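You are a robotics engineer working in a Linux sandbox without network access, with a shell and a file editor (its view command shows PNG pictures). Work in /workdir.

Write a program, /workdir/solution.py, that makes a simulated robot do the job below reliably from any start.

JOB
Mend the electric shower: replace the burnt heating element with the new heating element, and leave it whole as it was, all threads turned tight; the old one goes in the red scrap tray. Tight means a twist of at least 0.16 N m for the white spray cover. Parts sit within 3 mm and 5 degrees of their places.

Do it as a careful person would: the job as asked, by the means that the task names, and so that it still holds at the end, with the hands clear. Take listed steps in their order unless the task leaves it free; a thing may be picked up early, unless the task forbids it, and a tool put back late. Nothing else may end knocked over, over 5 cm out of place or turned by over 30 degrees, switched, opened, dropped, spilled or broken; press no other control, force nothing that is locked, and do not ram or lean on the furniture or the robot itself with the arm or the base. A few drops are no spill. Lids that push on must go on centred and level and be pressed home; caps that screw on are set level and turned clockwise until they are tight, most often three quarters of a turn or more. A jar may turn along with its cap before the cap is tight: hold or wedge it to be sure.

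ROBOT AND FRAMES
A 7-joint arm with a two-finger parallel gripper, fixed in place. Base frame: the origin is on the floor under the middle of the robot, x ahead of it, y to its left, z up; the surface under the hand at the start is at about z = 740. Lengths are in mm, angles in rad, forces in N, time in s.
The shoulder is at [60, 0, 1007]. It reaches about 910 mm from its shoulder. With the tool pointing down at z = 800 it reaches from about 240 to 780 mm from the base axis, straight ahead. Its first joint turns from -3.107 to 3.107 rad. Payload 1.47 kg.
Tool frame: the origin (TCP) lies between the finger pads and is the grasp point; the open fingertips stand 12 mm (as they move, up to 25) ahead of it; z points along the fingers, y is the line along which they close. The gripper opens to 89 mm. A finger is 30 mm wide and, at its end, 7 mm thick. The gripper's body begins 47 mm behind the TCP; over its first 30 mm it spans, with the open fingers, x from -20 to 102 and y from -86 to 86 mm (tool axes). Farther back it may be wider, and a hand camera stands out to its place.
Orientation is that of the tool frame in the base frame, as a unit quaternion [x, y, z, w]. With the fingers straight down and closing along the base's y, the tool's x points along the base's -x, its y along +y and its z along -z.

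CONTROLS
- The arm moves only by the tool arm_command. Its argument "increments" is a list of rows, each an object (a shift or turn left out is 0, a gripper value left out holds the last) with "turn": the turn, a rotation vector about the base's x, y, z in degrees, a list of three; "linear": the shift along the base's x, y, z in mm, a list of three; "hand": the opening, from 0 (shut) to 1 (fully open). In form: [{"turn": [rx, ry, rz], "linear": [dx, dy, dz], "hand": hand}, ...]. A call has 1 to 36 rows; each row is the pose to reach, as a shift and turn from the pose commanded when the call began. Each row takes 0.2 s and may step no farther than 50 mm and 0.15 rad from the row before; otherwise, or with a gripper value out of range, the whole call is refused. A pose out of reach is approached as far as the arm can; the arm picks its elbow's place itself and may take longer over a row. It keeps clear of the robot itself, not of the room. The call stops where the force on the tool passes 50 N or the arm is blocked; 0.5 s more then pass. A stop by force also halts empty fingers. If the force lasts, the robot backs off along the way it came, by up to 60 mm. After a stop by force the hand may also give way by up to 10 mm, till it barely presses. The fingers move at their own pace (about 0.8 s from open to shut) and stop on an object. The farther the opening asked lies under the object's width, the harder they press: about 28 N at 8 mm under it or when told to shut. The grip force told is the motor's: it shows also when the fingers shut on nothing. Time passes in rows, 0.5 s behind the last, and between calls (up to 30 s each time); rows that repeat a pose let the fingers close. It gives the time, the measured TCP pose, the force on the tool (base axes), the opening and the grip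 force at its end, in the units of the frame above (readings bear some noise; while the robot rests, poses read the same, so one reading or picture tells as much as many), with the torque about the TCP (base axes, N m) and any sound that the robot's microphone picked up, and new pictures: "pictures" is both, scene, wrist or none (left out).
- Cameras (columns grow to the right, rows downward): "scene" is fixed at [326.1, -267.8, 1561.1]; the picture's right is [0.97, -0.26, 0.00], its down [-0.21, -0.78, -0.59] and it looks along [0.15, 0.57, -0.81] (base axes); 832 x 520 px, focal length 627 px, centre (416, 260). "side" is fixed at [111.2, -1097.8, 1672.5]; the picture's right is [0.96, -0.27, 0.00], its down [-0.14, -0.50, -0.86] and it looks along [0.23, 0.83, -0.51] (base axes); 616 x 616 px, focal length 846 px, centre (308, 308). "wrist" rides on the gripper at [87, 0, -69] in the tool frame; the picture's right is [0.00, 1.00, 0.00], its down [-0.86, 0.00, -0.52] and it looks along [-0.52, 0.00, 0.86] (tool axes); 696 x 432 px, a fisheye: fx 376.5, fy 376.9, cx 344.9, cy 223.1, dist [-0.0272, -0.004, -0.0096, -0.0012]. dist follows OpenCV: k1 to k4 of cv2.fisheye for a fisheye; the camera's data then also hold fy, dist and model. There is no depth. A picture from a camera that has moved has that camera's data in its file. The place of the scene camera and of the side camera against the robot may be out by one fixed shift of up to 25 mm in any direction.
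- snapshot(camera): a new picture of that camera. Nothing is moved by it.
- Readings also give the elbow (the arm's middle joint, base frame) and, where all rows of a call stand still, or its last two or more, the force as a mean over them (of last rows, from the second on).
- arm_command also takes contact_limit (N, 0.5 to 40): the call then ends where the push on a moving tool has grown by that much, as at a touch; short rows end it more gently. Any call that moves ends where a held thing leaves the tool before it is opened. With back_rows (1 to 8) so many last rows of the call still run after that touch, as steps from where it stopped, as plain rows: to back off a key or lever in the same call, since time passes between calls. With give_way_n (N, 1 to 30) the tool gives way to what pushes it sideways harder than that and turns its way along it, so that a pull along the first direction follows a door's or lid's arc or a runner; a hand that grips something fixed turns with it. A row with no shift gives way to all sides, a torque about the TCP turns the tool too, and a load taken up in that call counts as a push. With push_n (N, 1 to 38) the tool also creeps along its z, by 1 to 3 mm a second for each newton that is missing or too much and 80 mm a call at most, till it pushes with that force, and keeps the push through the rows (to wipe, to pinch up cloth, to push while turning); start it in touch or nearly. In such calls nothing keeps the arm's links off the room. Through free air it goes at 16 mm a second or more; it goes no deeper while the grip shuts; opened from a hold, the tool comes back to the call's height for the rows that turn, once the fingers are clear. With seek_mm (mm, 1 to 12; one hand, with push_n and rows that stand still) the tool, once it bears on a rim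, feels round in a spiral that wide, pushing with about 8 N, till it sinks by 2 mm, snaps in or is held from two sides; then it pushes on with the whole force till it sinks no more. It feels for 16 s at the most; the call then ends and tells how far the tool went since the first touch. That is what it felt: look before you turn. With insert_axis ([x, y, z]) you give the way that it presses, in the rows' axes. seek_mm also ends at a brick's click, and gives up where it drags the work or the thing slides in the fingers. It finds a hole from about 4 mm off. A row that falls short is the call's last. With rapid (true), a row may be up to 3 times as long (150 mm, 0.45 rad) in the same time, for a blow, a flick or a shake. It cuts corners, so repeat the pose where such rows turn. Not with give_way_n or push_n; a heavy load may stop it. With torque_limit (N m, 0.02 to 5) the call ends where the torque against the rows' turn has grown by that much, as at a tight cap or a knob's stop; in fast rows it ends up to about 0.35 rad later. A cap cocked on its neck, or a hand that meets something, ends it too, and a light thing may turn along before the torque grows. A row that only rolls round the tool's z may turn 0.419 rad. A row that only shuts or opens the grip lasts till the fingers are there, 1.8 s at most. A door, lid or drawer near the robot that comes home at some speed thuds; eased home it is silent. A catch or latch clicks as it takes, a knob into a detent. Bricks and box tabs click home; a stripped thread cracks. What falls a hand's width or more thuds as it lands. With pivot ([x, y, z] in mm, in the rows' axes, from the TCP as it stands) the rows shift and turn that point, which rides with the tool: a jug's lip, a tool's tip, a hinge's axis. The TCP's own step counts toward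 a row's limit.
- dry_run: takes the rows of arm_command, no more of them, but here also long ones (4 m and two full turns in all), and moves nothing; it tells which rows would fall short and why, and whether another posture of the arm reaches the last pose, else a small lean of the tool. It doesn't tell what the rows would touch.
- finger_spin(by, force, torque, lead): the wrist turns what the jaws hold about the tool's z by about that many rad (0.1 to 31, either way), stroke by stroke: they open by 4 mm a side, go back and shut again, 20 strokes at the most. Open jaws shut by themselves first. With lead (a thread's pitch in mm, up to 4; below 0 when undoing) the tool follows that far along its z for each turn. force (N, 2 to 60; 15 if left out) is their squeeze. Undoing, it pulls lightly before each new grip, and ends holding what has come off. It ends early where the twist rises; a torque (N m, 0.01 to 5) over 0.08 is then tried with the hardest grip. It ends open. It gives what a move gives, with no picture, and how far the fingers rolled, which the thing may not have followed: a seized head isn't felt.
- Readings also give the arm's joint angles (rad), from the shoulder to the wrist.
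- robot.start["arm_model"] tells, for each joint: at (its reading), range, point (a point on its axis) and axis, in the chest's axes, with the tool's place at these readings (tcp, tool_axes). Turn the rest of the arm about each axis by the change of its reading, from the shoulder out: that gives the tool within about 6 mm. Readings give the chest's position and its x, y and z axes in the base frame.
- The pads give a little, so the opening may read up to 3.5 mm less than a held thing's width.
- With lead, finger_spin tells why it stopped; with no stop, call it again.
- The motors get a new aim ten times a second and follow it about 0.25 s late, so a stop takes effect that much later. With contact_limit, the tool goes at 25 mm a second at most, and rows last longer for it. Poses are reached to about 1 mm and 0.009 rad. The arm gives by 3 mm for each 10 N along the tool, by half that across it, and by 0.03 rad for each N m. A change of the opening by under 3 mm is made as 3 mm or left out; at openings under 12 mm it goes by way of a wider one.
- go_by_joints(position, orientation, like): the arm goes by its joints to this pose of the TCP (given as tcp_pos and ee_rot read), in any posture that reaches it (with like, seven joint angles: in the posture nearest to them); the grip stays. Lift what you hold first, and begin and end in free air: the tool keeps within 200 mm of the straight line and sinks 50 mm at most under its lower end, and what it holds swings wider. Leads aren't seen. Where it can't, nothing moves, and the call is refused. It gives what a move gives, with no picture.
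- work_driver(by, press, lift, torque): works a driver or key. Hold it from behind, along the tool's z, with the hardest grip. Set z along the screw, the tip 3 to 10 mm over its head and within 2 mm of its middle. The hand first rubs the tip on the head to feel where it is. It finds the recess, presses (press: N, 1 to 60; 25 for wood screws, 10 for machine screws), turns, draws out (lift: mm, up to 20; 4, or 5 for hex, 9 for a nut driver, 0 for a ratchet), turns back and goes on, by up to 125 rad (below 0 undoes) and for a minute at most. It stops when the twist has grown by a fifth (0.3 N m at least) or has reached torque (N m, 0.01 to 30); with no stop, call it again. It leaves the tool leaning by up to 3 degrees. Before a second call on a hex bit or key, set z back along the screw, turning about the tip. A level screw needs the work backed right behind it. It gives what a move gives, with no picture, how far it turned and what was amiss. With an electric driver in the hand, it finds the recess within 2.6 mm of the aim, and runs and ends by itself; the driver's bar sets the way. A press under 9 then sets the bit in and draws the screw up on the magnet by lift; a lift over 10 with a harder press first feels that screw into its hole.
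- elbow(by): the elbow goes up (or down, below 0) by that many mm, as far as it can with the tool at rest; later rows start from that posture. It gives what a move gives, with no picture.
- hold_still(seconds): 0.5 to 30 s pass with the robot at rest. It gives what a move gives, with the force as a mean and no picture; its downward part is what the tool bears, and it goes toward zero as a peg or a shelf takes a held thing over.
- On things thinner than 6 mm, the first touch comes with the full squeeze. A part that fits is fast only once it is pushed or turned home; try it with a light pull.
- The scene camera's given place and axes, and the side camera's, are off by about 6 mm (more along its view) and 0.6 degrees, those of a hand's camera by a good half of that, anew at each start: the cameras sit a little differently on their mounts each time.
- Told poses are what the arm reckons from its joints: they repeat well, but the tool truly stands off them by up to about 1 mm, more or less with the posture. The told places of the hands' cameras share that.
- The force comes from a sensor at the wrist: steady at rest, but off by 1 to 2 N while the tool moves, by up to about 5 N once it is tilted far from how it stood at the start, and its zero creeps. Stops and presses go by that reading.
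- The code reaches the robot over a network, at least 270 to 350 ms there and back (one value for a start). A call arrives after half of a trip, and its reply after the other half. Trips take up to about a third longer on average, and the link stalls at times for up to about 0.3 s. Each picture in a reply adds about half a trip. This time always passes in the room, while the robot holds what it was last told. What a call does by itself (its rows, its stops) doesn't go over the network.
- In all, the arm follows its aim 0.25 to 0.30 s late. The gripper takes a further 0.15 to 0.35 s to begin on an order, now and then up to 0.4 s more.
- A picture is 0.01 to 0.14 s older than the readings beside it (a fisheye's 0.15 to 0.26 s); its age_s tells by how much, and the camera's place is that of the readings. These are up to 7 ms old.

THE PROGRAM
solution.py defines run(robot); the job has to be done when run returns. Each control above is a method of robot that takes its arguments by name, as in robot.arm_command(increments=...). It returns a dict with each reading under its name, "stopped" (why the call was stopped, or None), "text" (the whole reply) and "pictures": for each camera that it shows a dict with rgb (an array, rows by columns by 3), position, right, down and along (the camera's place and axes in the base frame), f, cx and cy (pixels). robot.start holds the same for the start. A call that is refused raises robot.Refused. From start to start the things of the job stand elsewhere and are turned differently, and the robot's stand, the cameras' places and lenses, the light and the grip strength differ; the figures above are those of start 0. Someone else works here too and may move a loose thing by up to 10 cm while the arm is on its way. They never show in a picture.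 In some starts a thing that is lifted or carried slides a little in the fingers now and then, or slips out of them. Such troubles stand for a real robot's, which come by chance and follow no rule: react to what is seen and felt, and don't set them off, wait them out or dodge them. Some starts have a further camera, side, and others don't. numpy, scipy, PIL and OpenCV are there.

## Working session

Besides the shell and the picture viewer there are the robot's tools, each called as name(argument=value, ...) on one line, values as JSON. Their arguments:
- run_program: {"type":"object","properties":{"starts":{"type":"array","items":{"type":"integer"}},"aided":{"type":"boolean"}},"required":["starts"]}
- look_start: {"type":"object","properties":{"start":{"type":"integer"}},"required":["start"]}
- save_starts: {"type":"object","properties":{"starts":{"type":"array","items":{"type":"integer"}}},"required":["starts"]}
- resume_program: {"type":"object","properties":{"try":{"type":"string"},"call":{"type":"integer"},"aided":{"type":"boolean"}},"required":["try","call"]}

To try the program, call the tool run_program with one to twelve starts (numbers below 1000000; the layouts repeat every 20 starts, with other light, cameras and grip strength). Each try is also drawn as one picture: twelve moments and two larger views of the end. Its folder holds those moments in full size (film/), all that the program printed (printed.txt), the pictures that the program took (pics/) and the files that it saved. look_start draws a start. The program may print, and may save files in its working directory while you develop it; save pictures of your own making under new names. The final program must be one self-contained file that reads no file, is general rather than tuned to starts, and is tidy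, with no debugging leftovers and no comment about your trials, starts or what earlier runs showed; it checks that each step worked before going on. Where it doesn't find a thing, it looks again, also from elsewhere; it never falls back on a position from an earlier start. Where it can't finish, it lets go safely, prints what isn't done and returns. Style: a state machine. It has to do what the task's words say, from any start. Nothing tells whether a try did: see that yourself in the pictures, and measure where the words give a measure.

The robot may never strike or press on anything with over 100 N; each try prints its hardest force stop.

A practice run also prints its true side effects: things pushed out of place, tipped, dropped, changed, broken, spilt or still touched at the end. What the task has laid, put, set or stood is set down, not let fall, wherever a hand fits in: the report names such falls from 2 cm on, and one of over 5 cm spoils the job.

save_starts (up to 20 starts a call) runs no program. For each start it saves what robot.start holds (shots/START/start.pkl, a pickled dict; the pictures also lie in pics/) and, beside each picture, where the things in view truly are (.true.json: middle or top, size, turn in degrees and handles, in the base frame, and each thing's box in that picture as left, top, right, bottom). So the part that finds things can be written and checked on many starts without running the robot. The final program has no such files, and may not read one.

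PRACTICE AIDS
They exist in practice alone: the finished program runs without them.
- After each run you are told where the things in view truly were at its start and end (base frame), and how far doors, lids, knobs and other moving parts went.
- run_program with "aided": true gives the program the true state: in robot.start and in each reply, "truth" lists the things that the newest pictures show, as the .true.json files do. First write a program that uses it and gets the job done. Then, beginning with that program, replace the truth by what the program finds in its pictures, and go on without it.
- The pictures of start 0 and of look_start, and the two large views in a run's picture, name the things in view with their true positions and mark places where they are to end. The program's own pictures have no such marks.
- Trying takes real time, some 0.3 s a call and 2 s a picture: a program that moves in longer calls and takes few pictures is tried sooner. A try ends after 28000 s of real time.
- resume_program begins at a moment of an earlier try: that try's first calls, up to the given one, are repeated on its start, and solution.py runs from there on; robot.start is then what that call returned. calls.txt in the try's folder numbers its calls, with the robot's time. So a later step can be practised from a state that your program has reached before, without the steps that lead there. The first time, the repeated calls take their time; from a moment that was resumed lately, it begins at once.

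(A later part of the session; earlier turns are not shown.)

View /workdir/tmp/a.png

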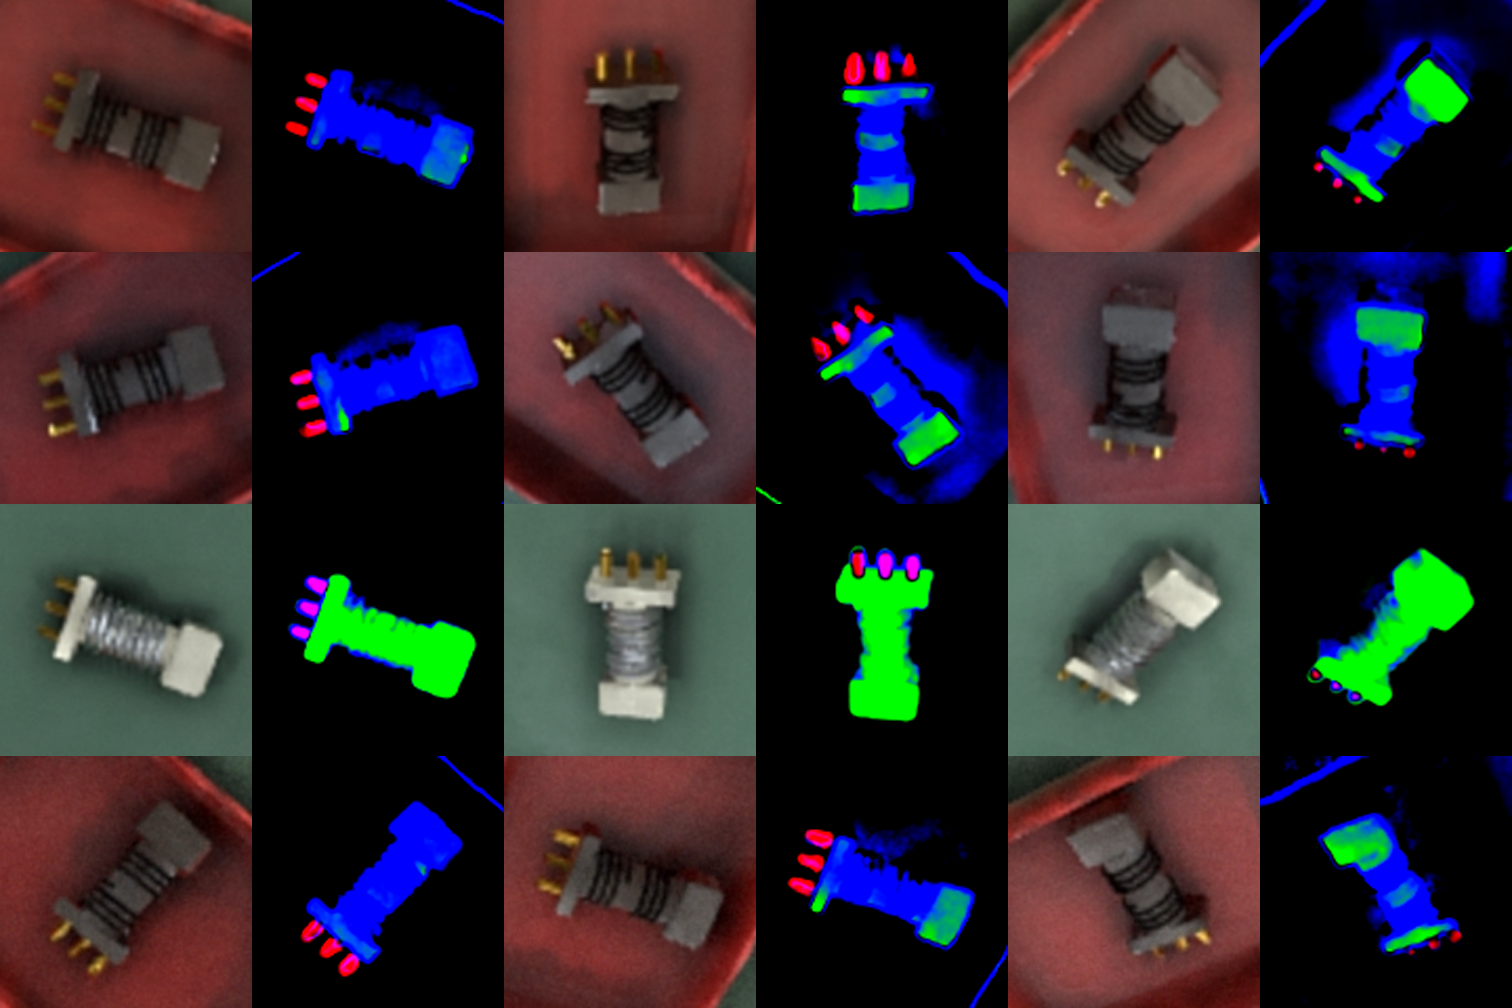

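```bash
cd /workdir/dev; ls; wc -l src/*.py; cat build.sh; cat src/10_base.py src/20_arm.py
```

```text
build.sh
c1.py
c2.py
c3.py
c4.py
c5.py
c6.py
d0.py
d1.py
debug.py
debug2.py
debug_v1.py
e1.py
e10.py
e11.py
e2.py
e3.py
e4.py
e5.py
e6.py
e7.py
e8.py
e9.py
explib.py
fix6.npy
g1.py
geo.py
ik1.py
ik2.py
k1.py
k2.py
k3.py
k4.py
k5.py
layouts.pkl
m1.py
mont.py
off.py
p1.py
q1.py
show.sh
src
src_v1
sum.sh
t1.py
t2.py
t3.py
t4.py
t5.py
v1.py
v2.py
v3.py
x1.py
  120 src/10_base.py
  185 src/20_arm.py
  132 src/30_camera.py
  349 src/40_vision.py
  183 src/50_plan.py
  120 src/55_scout.py
   68 src/58_grip.py
  447 src/60_job.py
 1604 total
#!/bin/bash
# build.sh final | dev | <experiment files...>
cd /workdir/dev
if [ "$1" = final ]; then cat src/*.py > ../solution.py
elif [ "$1" = dev ]; then cat src/*.py debug.py > ../solution.py
else cat src/*.py debug.py "$@" > ../solution.py; fi
python3 -m py_compile ../solution.py && wc -l ../solution.py; rm -rf ../__pycache__
"""Mends the electric shower: cover off, cup off, burnt element into the scrap tray,
new element in, cup on, cover screwed tight.  Everything is found with the wrist camera.

Lengths are in mm and forces in N; headings and tilts are in degrees.
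"""
import contextlib
import itertools
from functools import cached_property, lru_cache

import cv2
import numpy as np
from scipy import ndimage
from scipy.optimize import least_squares
from scipy.spatial import ConvexHull
from scipy.spatial.transform import Rotation

X, Y, UP = np.eye(3)


class Trouble(Exception):
    """A step did not work out."""


# ---------------------------------------------------------------- geometry

def rotation(vector):
    """Rotation matrix of a rotation vector in rad."""
    return cv2.Rodrigues(np.asarray(vector, float))[0]


def rotation_vector(matrix):
    return Rotation.from_matrix(matrix).as_rotvec()


def turn(axis, degrees):
    return rotation(np.asarray(axis) * np.radians(degrees))


def aligning(vector, target):
    """The least rotation that turns one unit vector into another."""
    axis = np.cross(vector, target)
    sine = np.linalg.norm(axis) + 1e-12
    return rotation(axis / sine * np.arctan2(sine, vector @ target))


def direction(heading):
    return turn(UP, heading) @ X


def heading_of(vector):
    return float(np.degrees(np.arctan2(vector[1], vector[0])))


def wrap(degrees):
    return (degrees + 180.0) % 360.0 - 180.0


def level_distance(a, b):
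    return float(np.hypot(a[0] - b[0], a[1] - b[1]))


def tilt_of(axis):
    """Angle between a unit vector and the vertical."""
    return float(np.degrees(np.arccos(np.clip(axis[2], -1, 1))))


class Pose:
    """A place p and axes R.  `pose @ other` chains two poses, `pose @ points` carries points."""

    def __init__(self, p, R=np.eye(3)):
        self.p, self.R = np.array(p, float), np.array(R, float)

    def __matmul__(self, other):
        if isinstance(other, Pose):
            return Pose(self.p + self.R @ other.p, self.R @ other.R)
        return np.asarray(other, float) @ self.R.T + self.p

    def inverse(self):
        return Pose(-self.R.T @ self.p, self.R.T)

    def shifted(self, shift):
        return Pose(self.p + shift, self.R)

    def at_height(self, z):
        return Pose([self.p[0], self.p[1], z], self.R)

    def nudged(self, step):
        """Shifted by step[:3] and turned about its origin by the rotation vector step[3:]."""
        return Pose(self.p + step[:3], rotation(step[3:6]) @ self.R)

    def step_to(self, other):
        return np.r_[other.p - self.p, rotation_vector(other.R @ self.R.T)]


def hand_axes(heading, pitch=0.0, lean=0.0):
    """Tool axes with the camera on the side `heading` and the fingers down, then pitched
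    towards that side and leant across it."""
    return turn(UP, heading) @ turn(X, lean) @ turn(Y, -pitch) @ np.diag([1.0, -1.0, -1.0])


def hand_with(point_in_hand, place, axes):
    """The tool pose with these axes that brings a point of the tool frame to a place."""
    return Pose(np.asarray(place) - axes @ np.asarray(point_in_hand), axes)


def straight_way(start, goal, pace=40.0):
    """Poses from a start (left out) to a goal, at most `pace` mm and 8 degrees apart."""
    step = start.step_to(goal)
    count = int(max(np.linalg.norm(step[:3]) / pace, np.linalg.norm(step[3:]) / 0.14)) + 1
    return [start.nudged(step * index / count) for index in range(1, count + 1)]


def box_corners(low, high):
    return np.array(list(itertools.product(*zip(low, high))), float)


def circle(radius, z, count=36):
    angle = np.arange(count) * 2 * np.pi / count
    return np.c_[radius * np.cos(angle), radius * np.sin(angle), np.full(count, float(z))]


# ---------------------------------------------------------------- the arm

OPEN = 89.0
FINGER_HALF_WIDTH = 15.0


def fingertip(opening):
    """How far the fingertips stand ahead of the TCP at an opening."""
    return float(np.interp(opening, [0, 22, 40, 60, OPEN], [22.0, 22.5, 21.7, 18.7, 9.6]))


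def fingertip_corners(opening):
    return np.array([[side * FINGER_HALF_WIDTH, 0, fingertip(opening)] for side in (-1, 1)])


def finger_boxes(opening):
    """Boxes (low corner, high corner) in the tool frame that hold the fingers and their links."""
    tip, inner = fingertip(opening), opening / 2
    steps = [(0, 7, 0, 17), (0, 11, 17, 40), (0, 17, 40, 50), (0, 30, 50, 60)]
    return [(np.array([-FINGER_HALF_WIDTH, min(ys), tip - back]), np.array([FINGER_HALF_WIDTH, max(ys), tip - front]))
            for near, far, front, back in steps
            for ys in ((inner + near, inner + far), (-inner - near, -inner - far))]


class Kinematics:
    """Forward and inverse kinematics from the arm model that the robot tells."""

    def __init__(self, start):
        model = start["arm_model"]
        chest = Pose(start["chest position"], np.array(start["chest axes"]).T)
        self.zero = np.array(model["at"])
        self.points = chest @ model["point"]
        self.axes = np.array(model["axis"]) @ chest.R.T
        self.axes /= np.linalg.norm(self.axes, axis=1, keepdims=True)
        self.tool = chest @ Pose(model["tcp"], np.array(model["tool_axes"]).T)
        self.shoulder = self.points[1]
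        self.low, self.high = np.array(model["range"]).T + [[0.15], [-0.15]]
        self.low[[3, 5]] = 0.7, -0.7        # the elbow stays bent, the hand off the forearm
        self.high[[3, 5]] = 3.03, 2.4

    def bearing(self, place):
        """Heading from the shoulder to a place."""
        return heading_of(np.asarray(place) - self.shoulder)

    def wrist_distance(self, pose):
        return float(np.linalg.norm(pose @ [0, 0, -247] - self.shoulder))

    def forward(self, q):
        """The tool's pose, and a point and the axis of each joint."""
        R, shift, points, axes = np.eye(3), np.zeros(3), [], []
        for point, axis, angle in zip(self.points, self.axes, q - self.zero):
            points.append(R @ point + shift)
            axes.append(R @ axis)
            R = R @ rotation(axis * angle)
            shift = points[-1] - R @ point
        return Pose(shift, R) @ self.tool, np.array(points), np.array(axes)

    def solve(self, goal, seed):
        """Joint angles near the seed, with its swing of the elbow, that reach a pose; or None."""
        q, free = np.array(seed, float), [0, 1, 3, 4, 5, 6]
        for _ in range(40):
            tool, points, axes = self.forward(q)
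            error = tool.step_to(goal) / [300, 300, 300, 1, 1, 1]
            if np.linalg.norm(error) < 1e-3:
                return q
            jacobian = np.c_[np.cross(axes, tool.p - points) / 300, axes].T[:, free]
            step = jacobian.T @ np.linalg.solve(jacobian @ jacobian.T + 1e-3 * np.eye(6), error)
            q[free] += step * min(1.0, 0.4 / np.abs(step).max())
        return None

    def excess(self, q):
        """How far a posture lies outside of the joints' easy ranges."""
        return np.inf if q is None else max(np.max(self.low - q), np.max(q - self.high), 0.0)

    def follow(self, q, *goals):
        """Joint angles at the end of the straight ways from a posture through some poses; or None."""
        allowed = self.excess(q) + 0.03
        for goal in goals:
            for pose in straight_way(self.forward(q)[0], goal, pace=80.0):
                q = self.solve(pose, q)
                if self.excess(q) > allowed:
                    return None
        return q

    def joint_way(self, first, last):
        """The tool's poses as the joints go evenly from one posture to another."""
        return [self.forward(q)[0] for q in np.linspace(first, last, int(np.abs(last - first).max() / 0.1) + 2)]

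    def posture(self, goal, *then):
        """An elbow-up posture for a pose, from which the further poses lie straight on; or None."""
        if self.wrist_distance(goal) > 722:
            return None
        bearing = self.bearing(goal.p)
        roll = np.radians(wrap(bearing - heading_of(np.cross(goal.R[:, 1], -UP))))
        for twist in (0.0, -1.2, 1.2):
            q = self.solve(goal, [np.radians(bearing), 0.4, 0, 1.7, twist, 1.0, roll - twist])
            if q is None:
                continue
            q[[4, 6]] = np.radians(wrap(np.degrees(q[[4, 6]])))
            if self.excess(q) == 0 and self.follow(q, *then) is not None:
                return q
        return None


class Arm:
    """The robot's controls in terms of absolute poses."""

    def __init__(self, robot):
        self.robot = robot
        self.kinematics = Kinematics(robot.start)
        self.holding = False
        self.read(robot.start)
        self.aim = self.pose

    def read(self, reply):
        self.reply = reply
        self.pose = Pose(reply["tcp_pos"], Rotation.from_quat(reply["ee_rot"]).as_matrix())
        self.joints = np.array(reply["joint angles"], float)
        self.opening = float(reply["opening"])
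        self.force = np.array(reply.get("mean force", reply["force"]), float)
        self.twist = float(reply["wrist_torque"][2])

    def check_hold(self):
        if self.holding and (self.opening < 6 or "left the tool" in self.reply["text"]):
            self.holding = False
            raise Trouble("the part has slipped from the fingers")

    def trace(self, poses, opening=None, **limits):
        """Goes through poses, one a row.  With a contact or torque limit, tells whether that ended it."""
        for first in range(0, len(poses), 20):
            part = poses[first:first + 20]
            rows = [{"linear": step[:3].tolist(), "turn": np.degrees(step[3:]).tolist()}
                    for step in map(self.aim.step_to, part)]
            if opening is not None:
                rows[0]["hand"] = opening / OPEN
            self.read(self.robot.arm_command(increments=rows, **limits))
            stopped, short = self.reply["stopped"] or "", "out of reach" in self.reply["text"]
            strayed = not limits and np.linalg.norm(self.pose.p - part[-1].p) > 2 and np.linalg.norm(self.force) < 3
            self.aim = self.pose if stopped or short or strayed else part[-1]
            self.check_hold()
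            if limits and "asked" in stopped:
                return True
            if stopped or short:
                raise Trouble("a move fell short: " + (stopped or "out of reach"))
        return False

    def move(self, goal, pace=40.0, rest=0, **options):
        return self.trace(straight_way(self.aim, goal, pace) + [goal] * rest, **options)

    def shift(self, shift, **options):
        return self.move(self.aim.shifted(shift), **options)

    def swing(self, goal, posture):
        """Goes by the joints to a pose in free air, and into a posture."""
        self.read(self.robot.go_by_joints(position=goal.p.tolist(), like=posture.tolist(),
                                          orientation=Rotation.from_matrix(goal.R).as_quat().tolist()))
        self.aim = self.pose
        self.check_hold()

    def lower(self, goal, limit=8.0):
        """Goes straight to a pose near things, where nothing should be met."""
        start = self.aim
        if self.move(goal, pace=5.0, contact_limit=limit):
            self.move(start)
            raise Trouble("something is in the way")

    def settle(self, goal, within=0.4):
        """Goes to a pose in free air and works off the error that the readings show."""
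        self.move(goal, rest=1)
        for _ in range(4):
            error = goal.p - self.pose.p
            if np.linalg.norm(error) <= within:
                break
            self.shift(0.7 * error, rest=1)

    def grip(self, opening):
        self.holding = False
        self.move(self.aim, opening=opening, rest=2)

    def bear(self, force, seconds=1.0, **options):
        """Pushes along the tool with a force."""
        self.read(self.robot.arm_command(increments=[{}] * round(seconds / 0.2), push_n=force, **options))
        self.aim = self.pose
        self.check_hold()
```

```bash
cd /workdir/dev; cat src/30_camera.py src/40_vision.py
```

```text
# ---------------------------------------------------------------- the wrist camera

class Camera:
    """The wrist camera: its place on the tool and the tint of the table in its pictures."""

    def __init__(self, arm):
        self.arm = arm
        picture = arm.robot.start["pictures"]["wrist"]
        axes = np.array([picture["right"], picture["down"], picture["along"]]).T
        self.mount = arm.pose.inverse() @ Pose(picture["position"], Rotation.from_matrix(axes).as_matrix())
        self.tint = table_tint(picture["rgb"])

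    def look(self, load=()):
        """A view; the points of a load in the hand count as hiding what is behind them."""
        picture = self.arm.robot.snapshot(camera="wrist")["pictures"]["wrist"]
        return View(picture, self.arm.pose, self.arm.opening, self, load)

    def aimed(self, target, distance, heading, pitch):
        """The tool pose in which the camera looks at a target from a distance."""
        return hand_with(self.mount @ [0, 0, distance], target, hand_axes(heading, pitch))


class View:
    """One fisheye picture with the pose of the tool that took it."""

    def __init__(self, picture, hand, opening, camera, load=()):
        self.rgb, self.hand, self.camera = picture["rgb"], hand, camera
        self.hiding = [box_corners(low - 0.7, high + 0.7) for low, high in finger_boxes(opening)] + [load]
        self.colour = log_colour(self.rgb)
        self.focal = np.array([picture["f"], picture["fy"]])
        self.centre = np.array([picture["cx"], picture["cy"]])
        self.bend = np.r_[np.asarray(picture["dist"])[::-1], 1.0]

    @property
    def eye(self):
        return self.hand @ self.camera.mount

    def project(self, points):
        local = self.eye.inverse() @ points
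        radius = np.linalg.norm(local[..., :2], axis=-1) + 1e-9
        angle = np.minimum(np.arctan2(radius, local[..., 2]), 1.3)
        return local[..., :2] * (angle * np.polyval(self.bend, angle ** 2) / radius)[..., None] * self.focal + self.centre

    def ray(self, pixels):
        flat = (np.asarray(pixels, float) - self.centre) / self.focal
        bent = np.linalg.norm(flat, axis=-1) + 1e-9
        angle = bent
        for _ in range(12):
            angle = bent / np.polyval(self.bend, angle ** 2)
        return np.concatenate([flat * (np.sin(angle) / bent)[..., None], np.cos(angle)[..., None]], -1) @ self.eye.R.T

    def hit(self, pixels, frame):
        """Where the rays of pixels meet the xy plane of a frame from above, in that frame."""
        rays, origin = self.ray(pixels) @ frame.R, frame.inverse() @ self.eye.p
        return origin - rays * (origin[2] / np.minimum(rays[..., 2], -1e-3))[..., None]

    def shows(self, materials, grid):
        """For a grid of points: how much each looks like each material, and whether it is in plain view."""
        pixels = self.project(grid).astype(np.float32)
        colour = np.moveaxis(cv2.remap(self.colour, pixels, None, cv2.INTER_LINEAR) - self.camera.tint, 2, 0)
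        clear = cv2.remap(self.clear, pixels, None, cv2.INTER_NEAREST)[..., None]
        return np.dstack([material(*colour) for material in materials]) * clear, clear

    @cached_property
    def clear(self):
        """1 on the pixels that neither the fingers, their load nor the rim of the lens hide."""
        rows, columns = np.indices(self.rgb.shape[:2])
        mask = (np.hypot(columns - self.centre[0], rows - self.centre[1]) < 0.95 * self.focal[0]).astype(np.uint8)
        for points in filter(len, self.hiding):
            outline = self.project(self.hand @ points)
            cv2.fillConvexPoly(mask, cv2.convexHull(outline.round().astype(np.int32)), 0)
        return mask


def ramp(value, zero, one):
    return np.clip((value - zero) / (one - zero), 0, 1).astype(np.float32)


def log_colour(rgb):
    level = np.log(cv2.GaussianBlur(rgb.astype(np.float32), (0, 0), 0.8) + 4)
    return np.dstack([level[..., 0] - level[..., 1], level[..., 2] - level[..., 1], level.mean(2)])


def table_tint(rgb):
    """The commonest colour of a picture taken over the table."""
    colours = log_colour(rgb)[::3, ::3].reshape(-1, 3)
    colours = colours[(colours[:, 2] > 3.3) & (colours[:, 0] < -0.05)]
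    tint = np.median(colours, axis=0)
    for reach in (0.15, 0.08):
        tint = np.median(colours[np.linalg.norm(colours[:, :2] - tint[:2], axis=1) < reach], axis=0)
    return tint


# Materials: how much a colour looks like each, from 0 to 1.  Redness, blueness and
# brightness are logarithms, and 0 on the table.

def table(red, blue, light):
    return ramp(red, 0.17, 0.11) * ramp(abs(blue), 0.24, 0.16) * ramp(light, -1.5, -1.2)


def grey(red, blue, light):
    return ramp(red, 0.08, 0.18) * ramp(red, 0.42, 0.34) * ramp(blue, -0.2, -0.05) * ramp(light, -1.5, -1.2)


def pale(red, blue, light):
    return grey(red, blue, light) * ramp(light, -0.45, 0.05)


def white(red, blue, light):
    return pale(red, blue, light) * ramp(light, 0.3, 0.5)


def sooty(red, blue, light):
    return ramp(red, 0.1, 0.2) * ramp(red, 0.75, 0.55) * ramp(light, 0.0, -0.3)


def brass(red, blue, light):
    return ramp(blue, -0.22, -0.5) * ramp(red, 0.15, 0.3)


def wood(red, blue, light):
    return ramp(red, 0.2, 0.38) * ramp(red, 0.85, 0.7) * ramp(blue, 0.04, -0.06)


def red_plastic(red, blue, light):
    return ramp(red, 0.45, 0.75) * ramp(blue, -0.15, -0.05)


def blue_plastic(red, blue, light):
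    return ramp(blue - red, 0.12, 0.36)


# ---------------------------------------------------------------- finding things by their outlines

def cylinder(radius, bottom, top, y=0.0):
    return np.vstack([circle(radius, bottom), circle(radius, top)]) + y * Y


class Shape:
    """A thing as convex parts, each with the material that it shows (None: any other).

    `rests` are the ways in which it can lie flat, the usual one first: the direction that is then up, and
    the height of its origin.  `headings` are the turns at which it then looks different, and `tilts`
    those at which its z may point when it has fallen.
    """

    def __init__(self, name, parts, rests=((UP, 0.0),), headings=(0,), tilts=(0,)):
        self.name, self.parts, self.rests, self.headings, self.tilts = name, parts, rests, headings, tilts
        self.lying = Pose(rests[0][1] * UP, aligning(rests[0][0], UP))
        self.kinds = list(dict.fromkeys(kind for kind, _ in parts if kind))
        self.points = np.vstack([points for _, points in parts])
        self.radius = float(np.linalg.norm(self.points, axis=1).max())

    def paint(self, project, pose, size, eye):
        """The share of each material in each pixel of a square picture, as seen from the eye."""
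        canvas = np.zeros((3 * size, 3 * size, 3), np.uint8)
        parts = [(kind, pose @ points) for kind, points in self.parts]
        for kind, points in sorted(parts, key=lambda part: -np.linalg.norm(part[1].mean(0) - eye)):
            outline = cv2.convexHull(((3 * project(points) + 1) * 16).round().astype(np.int32))
            cv2.fillConvexPoly(canvas, outline, [255 * (kind == other) for other in self.kinds], shift=4)
        shares = cv2.resize(canvas, (size, size), interpolation=cv2.INTER_AREA)
        return shares[..., :len(self.kinds)].astype(np.float32) / 255


# An element's z runs from its pins to its head, its y along the row of pins.
ELEMENT_HALF, ELEMENT_RADIUS, PIN_ROW = 27.0, 9.0, (-8.0, 0.0, 8.0)
HEAD, COLLAR = box_corners([-7, -10, 15], [7, 10, 27]), box_corners([-7, -13, -19], [7, 13, -14])
PINS = [(brass, cylinder(1.5, -ELEMENT_HALF, -19, y)) for y in PIN_ROW]
NEW_ELEMENT, BURNT_ELEMENT = ELEMENTS = [
    Shape(name, [(kind, HEAD), (kind, cylinder(8.3, -14, 15)), (kind, COLLAR)] + PINS,
          [(X, ELEMENT_RADIUS), (-X, ELEMENT_RADIUS), (Y, 12.0), (-Y, 12.0)], range(0, 360, 15), (65, 90, 115))
    for name, kind in (("new heating element", pale), ("burnt heating element", sooty))]
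PLUG = Shape("pins", [(kind, points + 23 * UP) for kind, points in PINS + [(None, COLLAR)]])
# The cup's z points to its closed end.
CUP_RADIUS, CUP_HALF = 23.6, 31.0
CUP = Shape("blue cup", [(blue_plastic, cylinder(CUP_RADIUS, -CUP_HALF, CUP_HALF))],
            [(UP, CUP_HALF), (X, 24.5), (-X, 24.5), (-UP, CUP_HALF)], tilts=(0, 30, 60, 90))
# The cover's origin lies in the plane of its outer ring of spray holes.
COVER_RADIUS, COVER_SKIRT, KNOB_RADIUS, KNOB_TOP = 56.5, 77.0, 20.0, 18.0
SKIRT, KNOB = cylinder(COVER_RADIUS, -COVER_SKIRT, -3), cylinder(KNOB_RADIUS, 2, KNOB_TOP)
COVER = Shape("spray cover", [(None, SKIRT), (white, cylinder(52, -1, 0)), (None, KNOB)],
              [(UP, COVER_SKIRT), (X, COVER_RADIUS), (-X, COVER_RADIUS)], tilts=(0, 15, 30))
FALLEN_COVER = Shape("spray cover", [(grey, SKIRT), (grey, KNOB)], COVER.rests[1:], range(0, 360, 30), (60, 90))
TRAY_FLOOR = -10.0
TRAY_WALLS = [box_corners([60, -44, -14], [64, 44, 14]), box_corners([-64, 40, -14], [64, 44, 14])]
TRAY = Shape("scrap tray", [(red_plastic, box_corners([-64, -44, -14], [64, 44, TRAY_FLOOR]))]
             + [(red_plastic, wall * [side, side, 1]) for wall in TRAY_WALLS for side in (-1, 1)], [(UP, 14.0)], range(0, 180, 10))
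BOARD = Shape("element board", [(wood, box_corners([-65, -25, -9], [65, 25, 9]))], [(UP, 9.0)], range(0, 180, 10))
# The shower's origin lies on its axis at the height of the table; its pipe points along its x.
PLATE_TOP, SOCKET_TOP, COVER_SEAT = 70.0, 79.0, 139.0
SEATS = {BURNT_ELEMENT: 98.0, NEW_ELEMENT: 98.0, CUP: 101.0, COVER: COVER_SEAT}
BASE = [(wood, box_corners([-65, -85, 0], [105, 85, 16])), (wood, box_corners([-18, -75, 16], [18, 75, 43]))]
SHOWER = Shape("shower", BASE + [(None, cylinder(COVER_RADIUS, 35, COVER_SEAT))], headings=range(0, 360, 6))
SHOWER_BODY = Shape("shower body", BASE + [(None, cylinder(COVER_RADIUS, 16, PLATE_TOP)),
                                           (None, cylinder(22, PLATE_TOP, SOCKET_TOP)),
                                           (None, box_corners([0, -15, 16], [115, 15, 62]))])

SLIDE = np.eye(6)[:2]


def swivel(axis, lever, offset=0 * UP):
    """The turn about an axis that moves a point at that lever by 1 mm, for a thing that is offset from the axis."""
    return np.r_[np.cross(axis, offset), axis][None] / lever


class Patch:
    """A straightened cut-out of a view round the place where a shape is expected."""

    def __init__(self, view, shape, centre, margin=14.0):
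        self.shape, self.eye = shape, view.eye.p
        self.distance = np.linalg.norm(centre - self.eye)
        along = (centre - self.eye) / self.distance
        right = np.cross(view.eye.R[:, 1], along)
        right /= np.linalg.norm(right)
        self.axes = np.c_[right, np.cross(along, right), along]
        self.scale = max(self.distance / view.focal[0], shape.radius / 70)
        self.size = int(2 * (shape.radius + margin) / self.scale)
        offsets = (np.moveaxis(np.indices((self.size, self.size))[::-1], 0, 2) - (self.size - 1) / 2) * self.scale
        grid = centre + offsets @ self.axes[:, :2].T
        self.seen, self.clear = view.shows(shape.kinds, grid)

    def project(self, points):
        local = (points - self.eye) @ self.axes
        return local[:, :2] * self.distance / np.maximum(local[:, 2:], 10) / self.scale + (self.size - 1) / 2

    def painted(self, pose):
        return self.shape.paint(self.project, pose, self.size, self.eye)

    def mismatch(self, pose, blur):
        return cv2.GaussianBlur((self.painted(pose) - self.seen) * self.clear, (0, 0), blur).ravel()

    def overlap(self, pose):
        """Areas of the intersection and the union of the painted shape with what is seen near it."""
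        painted = self.painted(pose)
        near = ndimage.maximum_filter(painted.max(2), 2 * int(4 / self.scale) + 1)[..., None] * self.clear
        return (np.minimum(painted, self.seen) * near).sum(), (np.maximum(painted, self.seen) * near).sum()


def fit_shape(views, shape, guess, freedoms, stiffness=0.02, blurs=(5, 2.5, 1.2)):
    """Moves a shape from a guess along its freedoms till it covers what the views show.

    Gives the pose and how well it agrees, from 0 to 1.  The stiffness holds each freedom at the guess.
    """
    amounts, prior = np.zeros(len(freedoms)), np.diag(np.broadcast_to(stiffness, len(freedoms)))
    pose, patches = guess, []
    for blur in blurs:
        patches = [Patch(view, shape, pose.p) for view in views]
        probe = 0.5 * blur * min(patch.scale for patch in patches)

        def mismatch(at):
            return np.concatenate([patch.mismatch(guess.nudged(at @ freedoms), blur) for patch in patches])

        for _ in range(5):
            slopes = np.array([mismatch(amounts + step) - mismatch(amounts - step)
                               for step in probe * np.eye(len(freedoms))]) / (2 * probe)
            step = np.linalg.solve(slopes @ slopes.T + prior, -slopes @ mismatch(amounts) - prior @ amounts)
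            amounts += np.clip(step, -6 * probe, 6 * probe)
            if np.abs(step).max() < 0.1 * probe:
                break
        pose = guess.nudged(amounts @ freedoms)
    shared, union = np.sum([patch.overlap(pose) for patch in patches], axis=0)
    return pose, float(shared / max(union, 30.0))


def search(view, shape, surface, cell=2.0):
    """Places where a shape may lie on a surface (a grid of points), as (score, pose)."""
    top = max((shape.lying @ points)[:, 2].max() for kind, points in shape.parts if kind)
    seen = cv2.split(view.shows(shape.kinds, surface + 0.9 * top * UP)[0])
    size = 2 * int(shape.radius / cell) + 13
    best, headings = np.zeros((2, *surface.shape[:2]), np.float32)
    for heading in shape.headings:
        painted = shape.paint(lambda points: points[:, 1::-1] / cell + size // 2,
                              Pose(0 * UP, turn(UP, heading)) @ shape.lying, size, 1e4 * UP)
        score = 0.0
        for inside, image in zip(np.moveaxis(painted, 2, 0), seen):
            around = ndimage.maximum_filter(inside, 11) - ndimage.maximum_filter(inside, 3)
            weight = np.sqrt(inside.sum()) / np.sqrt(painted.sum((0, 1))).sum()
            score = score + weight * cv2.filter2D(image, -1, inside / inside.sum() - around / around.sum())
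        headings[score > best], best = heading, np.maximum(best, score)
    peaks = np.argwhere((best > 0.3) & (best == ndimage.maximum_filter(best, size // 2)))
    return [(float(best[i, j]), Pose(surface[i, j], turn(UP, headings[i, j])) @ shape.lying) for i, j in peaks]


# ---------------------------------------------------------------- the cover's spray holes

RINGS = ((30.0, 2.0, 16), (38.0, 1.0, 22), (46.0, 0.0, 28))        # radius, height, holes
SPRAY_HOLES = np.vstack([circle(*ring) for ring in RINGS])


def dark_dots(view):
    """Middles of the small dark dots on a light ground, in pixels."""
    level = cv2.GaussianBlur(view.rgb.astype(np.float32).mean(2), (0, 0), 1.0)
    ground = cv2.morphologyEx(level, cv2.MORPH_CLOSE, cv2.getStructuringElement(cv2.MORPH_ELLIPSE, (13, 13)))
    depth = (ground - level) / np.maximum(ground, 60) * view.clear
    labels, _ = ndimage.label(depth > 0.12)
    dots = []
    for label, window in enumerate(ndimage.find_objects(labels), 1):
        weight = np.where(labels[window] == label, depth[window] - 0.1, 0)
        if max(weight.shape) <= 15 and (weight > 0).sum() >= 4 and weight.max() > 0.08:
            row, column = ndimage.center_of_mass(weight)
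            dots.append([window[1].start + column, window[0].start + row])
    return np.array(dots).reshape(-1, 2)


def pair_holes(view, dots, pose, within):
    """The dots that lie within so many mm of a spray hole, and those holes."""
    gaps = np.linalg.norm(dots[:, None] - view.project(pose @ SPRAY_HOLES), axis=2)
    close = gaps.min(1) * np.linalg.norm(pose.p - view.eye.p) / view.focal[0] < within
    return dots[close], SPRAY_HOLES[gaps.argmin(1)[close]]


def fit_cover(view, guess, level=True):
    """The cover's pose from its spray holes near a guess, with the dots and holes that were paired; or None."""
    dots = dark_dots(view)
    dots = dots[np.linalg.norm(view.hit(dots, guess), axis=1) < 70]
    if len(dots) < 16:
        return None
    # First the axis, where most dots fall on the three rings; then the turn about it.
    shifts = np.array(list(itertools.product(np.arange(-14, 15.0), np.arange(-14, 15.0), [0])))
    radii = np.array([ring[0] for ring in RINGS])
    votes = []
    for rise in np.arange(-15, 16, 3.0):
        flat = view.hit(dots, guess @ Pose((rise + 1) * UP))
        off = np.abs(np.linalg.norm(flat - shifts[:, None], axis=2)[..., None] - radii).min(2)
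        count = np.exp(-off ** 2).sum(1)
        votes.append((count.max(), *(shifts[count.argmax()] + rise * UP)))
    pose = guess @ Pose(max(votes)[1:])
    pose = max((pose @ Pose(0 * UP, turn(UP, angle)) for angle in np.arange(0, 180, 1.0)),
               key=lambda turned: len(pair_holes(view, dots, turned, 1.6)[0]))
    freedoms = np.eye(6)[[0, 1, 2, 5]] if level else np.eye(6)
    for within in (3.0, 2.0, 1.0):
        pixels, holes = pair_holes(view, dots, pose, within)
        if len(pixels) < max(16, 0.55 * len(dots)):
            return None
        fit = least_squares(lambda x: (view.project(pose.nudged(x @ freedoms) @ holes) - pixels).ravel(),
                            np.zeros(len(freedoms)), loss="soft_l1", f_scale=0.5, x_scale="jac")
        pose = pose.nudged(fit.x @ freedoms)
    return pose, pixels, holes


def calibrate(camera, views, guess, height):
    """Corrects the camera's place on the tool from several views of the cover at a known height.

    Gives the cover's pose."""
    told, sightings = camera.mount, []
    for view in views:
        found = fit_cover(view, guess)
        if found and len(found[1]) >= 30:
            pose, pixels, holes = found
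            if sightings and pose.R[:, 0] @ sightings[0][1].R[:, 0] < 0:    # the holes repeat after half a turn
                holes = holes * [-1, -1, 1]
            sightings.append((view, pose, pixels, holes))
    if len(sightings) < 6:
        raise Trouble("the spray holes were not seen from enough sides")
    start = sightings[0][1].at_height(height)

    def cover(x):
        return start.nudged(np.r_[x[:2], 0, 0, 0, x[2]])

    def errors(x):
        camera.mount = told.nudged(x[3:])
        misses = [(view.project(cover(x) @ holes) - pixels).ravel() for view, _, pixels, holes in sightings]
        return np.concatenate(misses + [x[3:6] / 10, x[6:] / 0.02])

    fit = least_squares(errors, np.zeros(9), loss="soft_l1", f_scale=0.5, x_scale="jac")
    if np.median(np.abs(errors(fit.x))) > 1.5:
        camera.mount = told
        raise Trouble("the views of the cover disagree")
    return cover(fit.x)


# ---------------------------------------------------------------- the poses of the parts

def measure(views, shape, guess):
    """The pose of a thing that rests as in a guess and near it, or None if the views don't show it there."""
    tilt = tilt_of(guess.R[:, 2])
    if shape is COVER and tilt < 45:
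        found = fit_cover(views[-1], guess, level=tilt < 1)
        return found and found[0]
    freedoms = np.vstack([SLIDE, swivel(UP, shape.radius)])
    pose, agreement = fit_shape(views, FALLEN_COVER if shape is COVER else shape, guess, freedoms)
    return pose if agreement > least_agreement(shape) else None


def least_agreement(shape):
    return 0.5 if shape in ELEMENTS else 0.7


def lumps(views, material, size, floor):
    """The middles of lumps of a material on which the views agree, in the room over a place on the table."""
    cell = max(3.0, size / 12)
    cells = tuple(int(span / cell) for span in (240, 240, 110 + 2.5 * size))
    grid = floor - [120, 120, size] + np.moveaxis(np.indices(cells), 0, 3) * cell
    density, watchers = np.ones(cells), np.zeros(cells)
    for view in views:
        seen, clear = (image.reshape(cells) for image in view.shows([material], grid.reshape(cells[0], -1, 3)))
        density = np.minimum(density, np.where(clear, ndimage.gaussian_filter(seen, 0.5 * size / cell), 1))
        watchers += clear
    density *= watchers >= 2
    peaks = np.argwhere((density > 0.08) & (density == ndimage.maximum_filter(density, int(2 * size / cell))))
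    return [grid[tuple(peak)] for peak in sorted(peaks, key=lambda peak: -density[tuple(peak)])[:3]]


def recognise(views, shape, floor):
    """The pose of a part that lies in any way near a place on the table, or None."""
    mark = np.vstack([points for kind, points in shape.parts if kind is shape.kinds[-1]])
    rolls = (0, 90) if shape in ELEMENTS else (0,)
    attitudes = [turn(UP, heading) @ turn(Y, -tilt) @ turn(UP, roll)
                 for tilt in shape.tilts for heading in range(0, 360 if tilt else 1, 15) for roll in rolls]
    for middle in lumps(views, shape.kinds[-1], np.ptp(mark, axis=0).mean(), floor):
        patches = [Patch(view, shape, middle, margin=30.0) for view in views]

        def mismatch(pose):
            return sum(np.square(patch.mismatch(pose, 1.5)).sum() for patch in patches)

        guesses = sorted((hand_with(mark.mean(0), middle, axes) for axes in attitudes), key=mismatch)
        fits = []
        for guess in guesses[:3]:
            swivels = [swivel(axis, shape.radius) for axis in guess.R.T[:1 + len(rolls)]]
            fits.append(fit_shape(views, shape, guess, np.vstack([np.eye(6)[:3]] + swivels)))
        pose, agreement = min(fits, key=lambda fit: mismatch(fit[0]))
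        if shape is COVER:
            found = fit_cover(views[0], pose, level=False)
            pose, agreement = (found[0], 1.0) if found else (pose, 0.0)
        if agreement > least_agreement(shape):
            return settled(views, shape, pose, floor[2])
    return None


def settled(views, shape, pose, height):
    """A pose made exact if it is nearly one of lying flat on the table."""
    for up, rise in shape.rests:
        if tilt_of(pose.R @ up) < (4 if shape is COVER else 25) and abs(pose.p[2] - height - rise) < 3.5:
            return measure(views[::-1], shape, Pose(pose.p, aligning(pose.R @ up, UP) @ pose.R).at_height(height + rise)) or pose
    return pose


def unevenness(view, face):
    """How much the brightness varies over an end of the cup: little on the closed one."""
    pixels = view.project(face @ np.vstack([circle(radius, 0) for radius in (4, 8, 12, 16, 20)]))
    return float(np.std(ndimage.map_coordinates(view.colour[..., 2], pixels.T[::-1], order=1)))


def measure_held(view, shape, in_hand):
    """The pose in the tool frame of the held cover or cup, or None if the view doesn't show it."""
    hand, guess = view.hand, view.hand @ in_hand
    if shape is COVER:
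        found = fit_cover(view, guess, level=False)
        return found and hand.inverse() @ found[0]
    freedoms = np.vstack([np.c_[hand.R.T[[0, 2]], np.zeros((2, 3))], swivel(hand.R[:, 1], 30)])
    pose, agreement = fit_shape([view], shape, guess, freedoms, stiffness=0.05)
    if pose.R[:, 2] @ guess.R[:, 2] > np.cos(np.radians(6)):        # the outline cannot tell so slight a tilt
        pose, agreement = fit_shape([view], shape, guess, freedoms[:2], stiffness=0.05)
    return hand.inverse() @ pose if agreement > 0.8 else None


# ---------------------------------------------------------------- pins and socket

PIN_LEAD = np.array([1.0, 0.0])     # seen at a slant, the round tips look that much nearer to the camera than they are


def find_pins(view, tips):
    """The pose of the tips of the held element's pins, level with an expected pose; or None."""
    expected = tips @ Pose(4 * UP)
    patch = Patch(view, PLUG, expected.p)
    guesses = [expected @ Pose([x, y, 0]) for x in range(-24, 25, 3) for y in (-2, 0, 2)]
    guess = min(guesses, key=lambda pose: np.square(patch.mismatch(pose, 2.0)).sum())
    pose, agreement = fit_shape([view], PLUG, guess, SLIDE, stiffness=0.002, blurs=(2.5, 1.5))
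    return pose @ Pose(-4 * UP) if agreement > 0.4 else None


def find_socket(view, socket):
    """The pose of the socket's top from its three holes, near an expected pose; or None."""
    dots = view.hit(dark_dots(view), socket)
    dots = dots[(np.abs(dots[:, 0]) < 9) & (np.abs(dots[:, 1]) < 13)]
    rows = [np.array(row) for row in itertools.combinations(dots[dots[:, 1].argsort()], 3)]
    misses = [np.abs(row - row.mean(0) - np.outer(PIN_ROW, Y)).max() for row in rows]
    if not rows or min(misses) > 1.2:
        return None
    return socket @ Pose(rows[int(np.argmin(misses))].mean(0))
```

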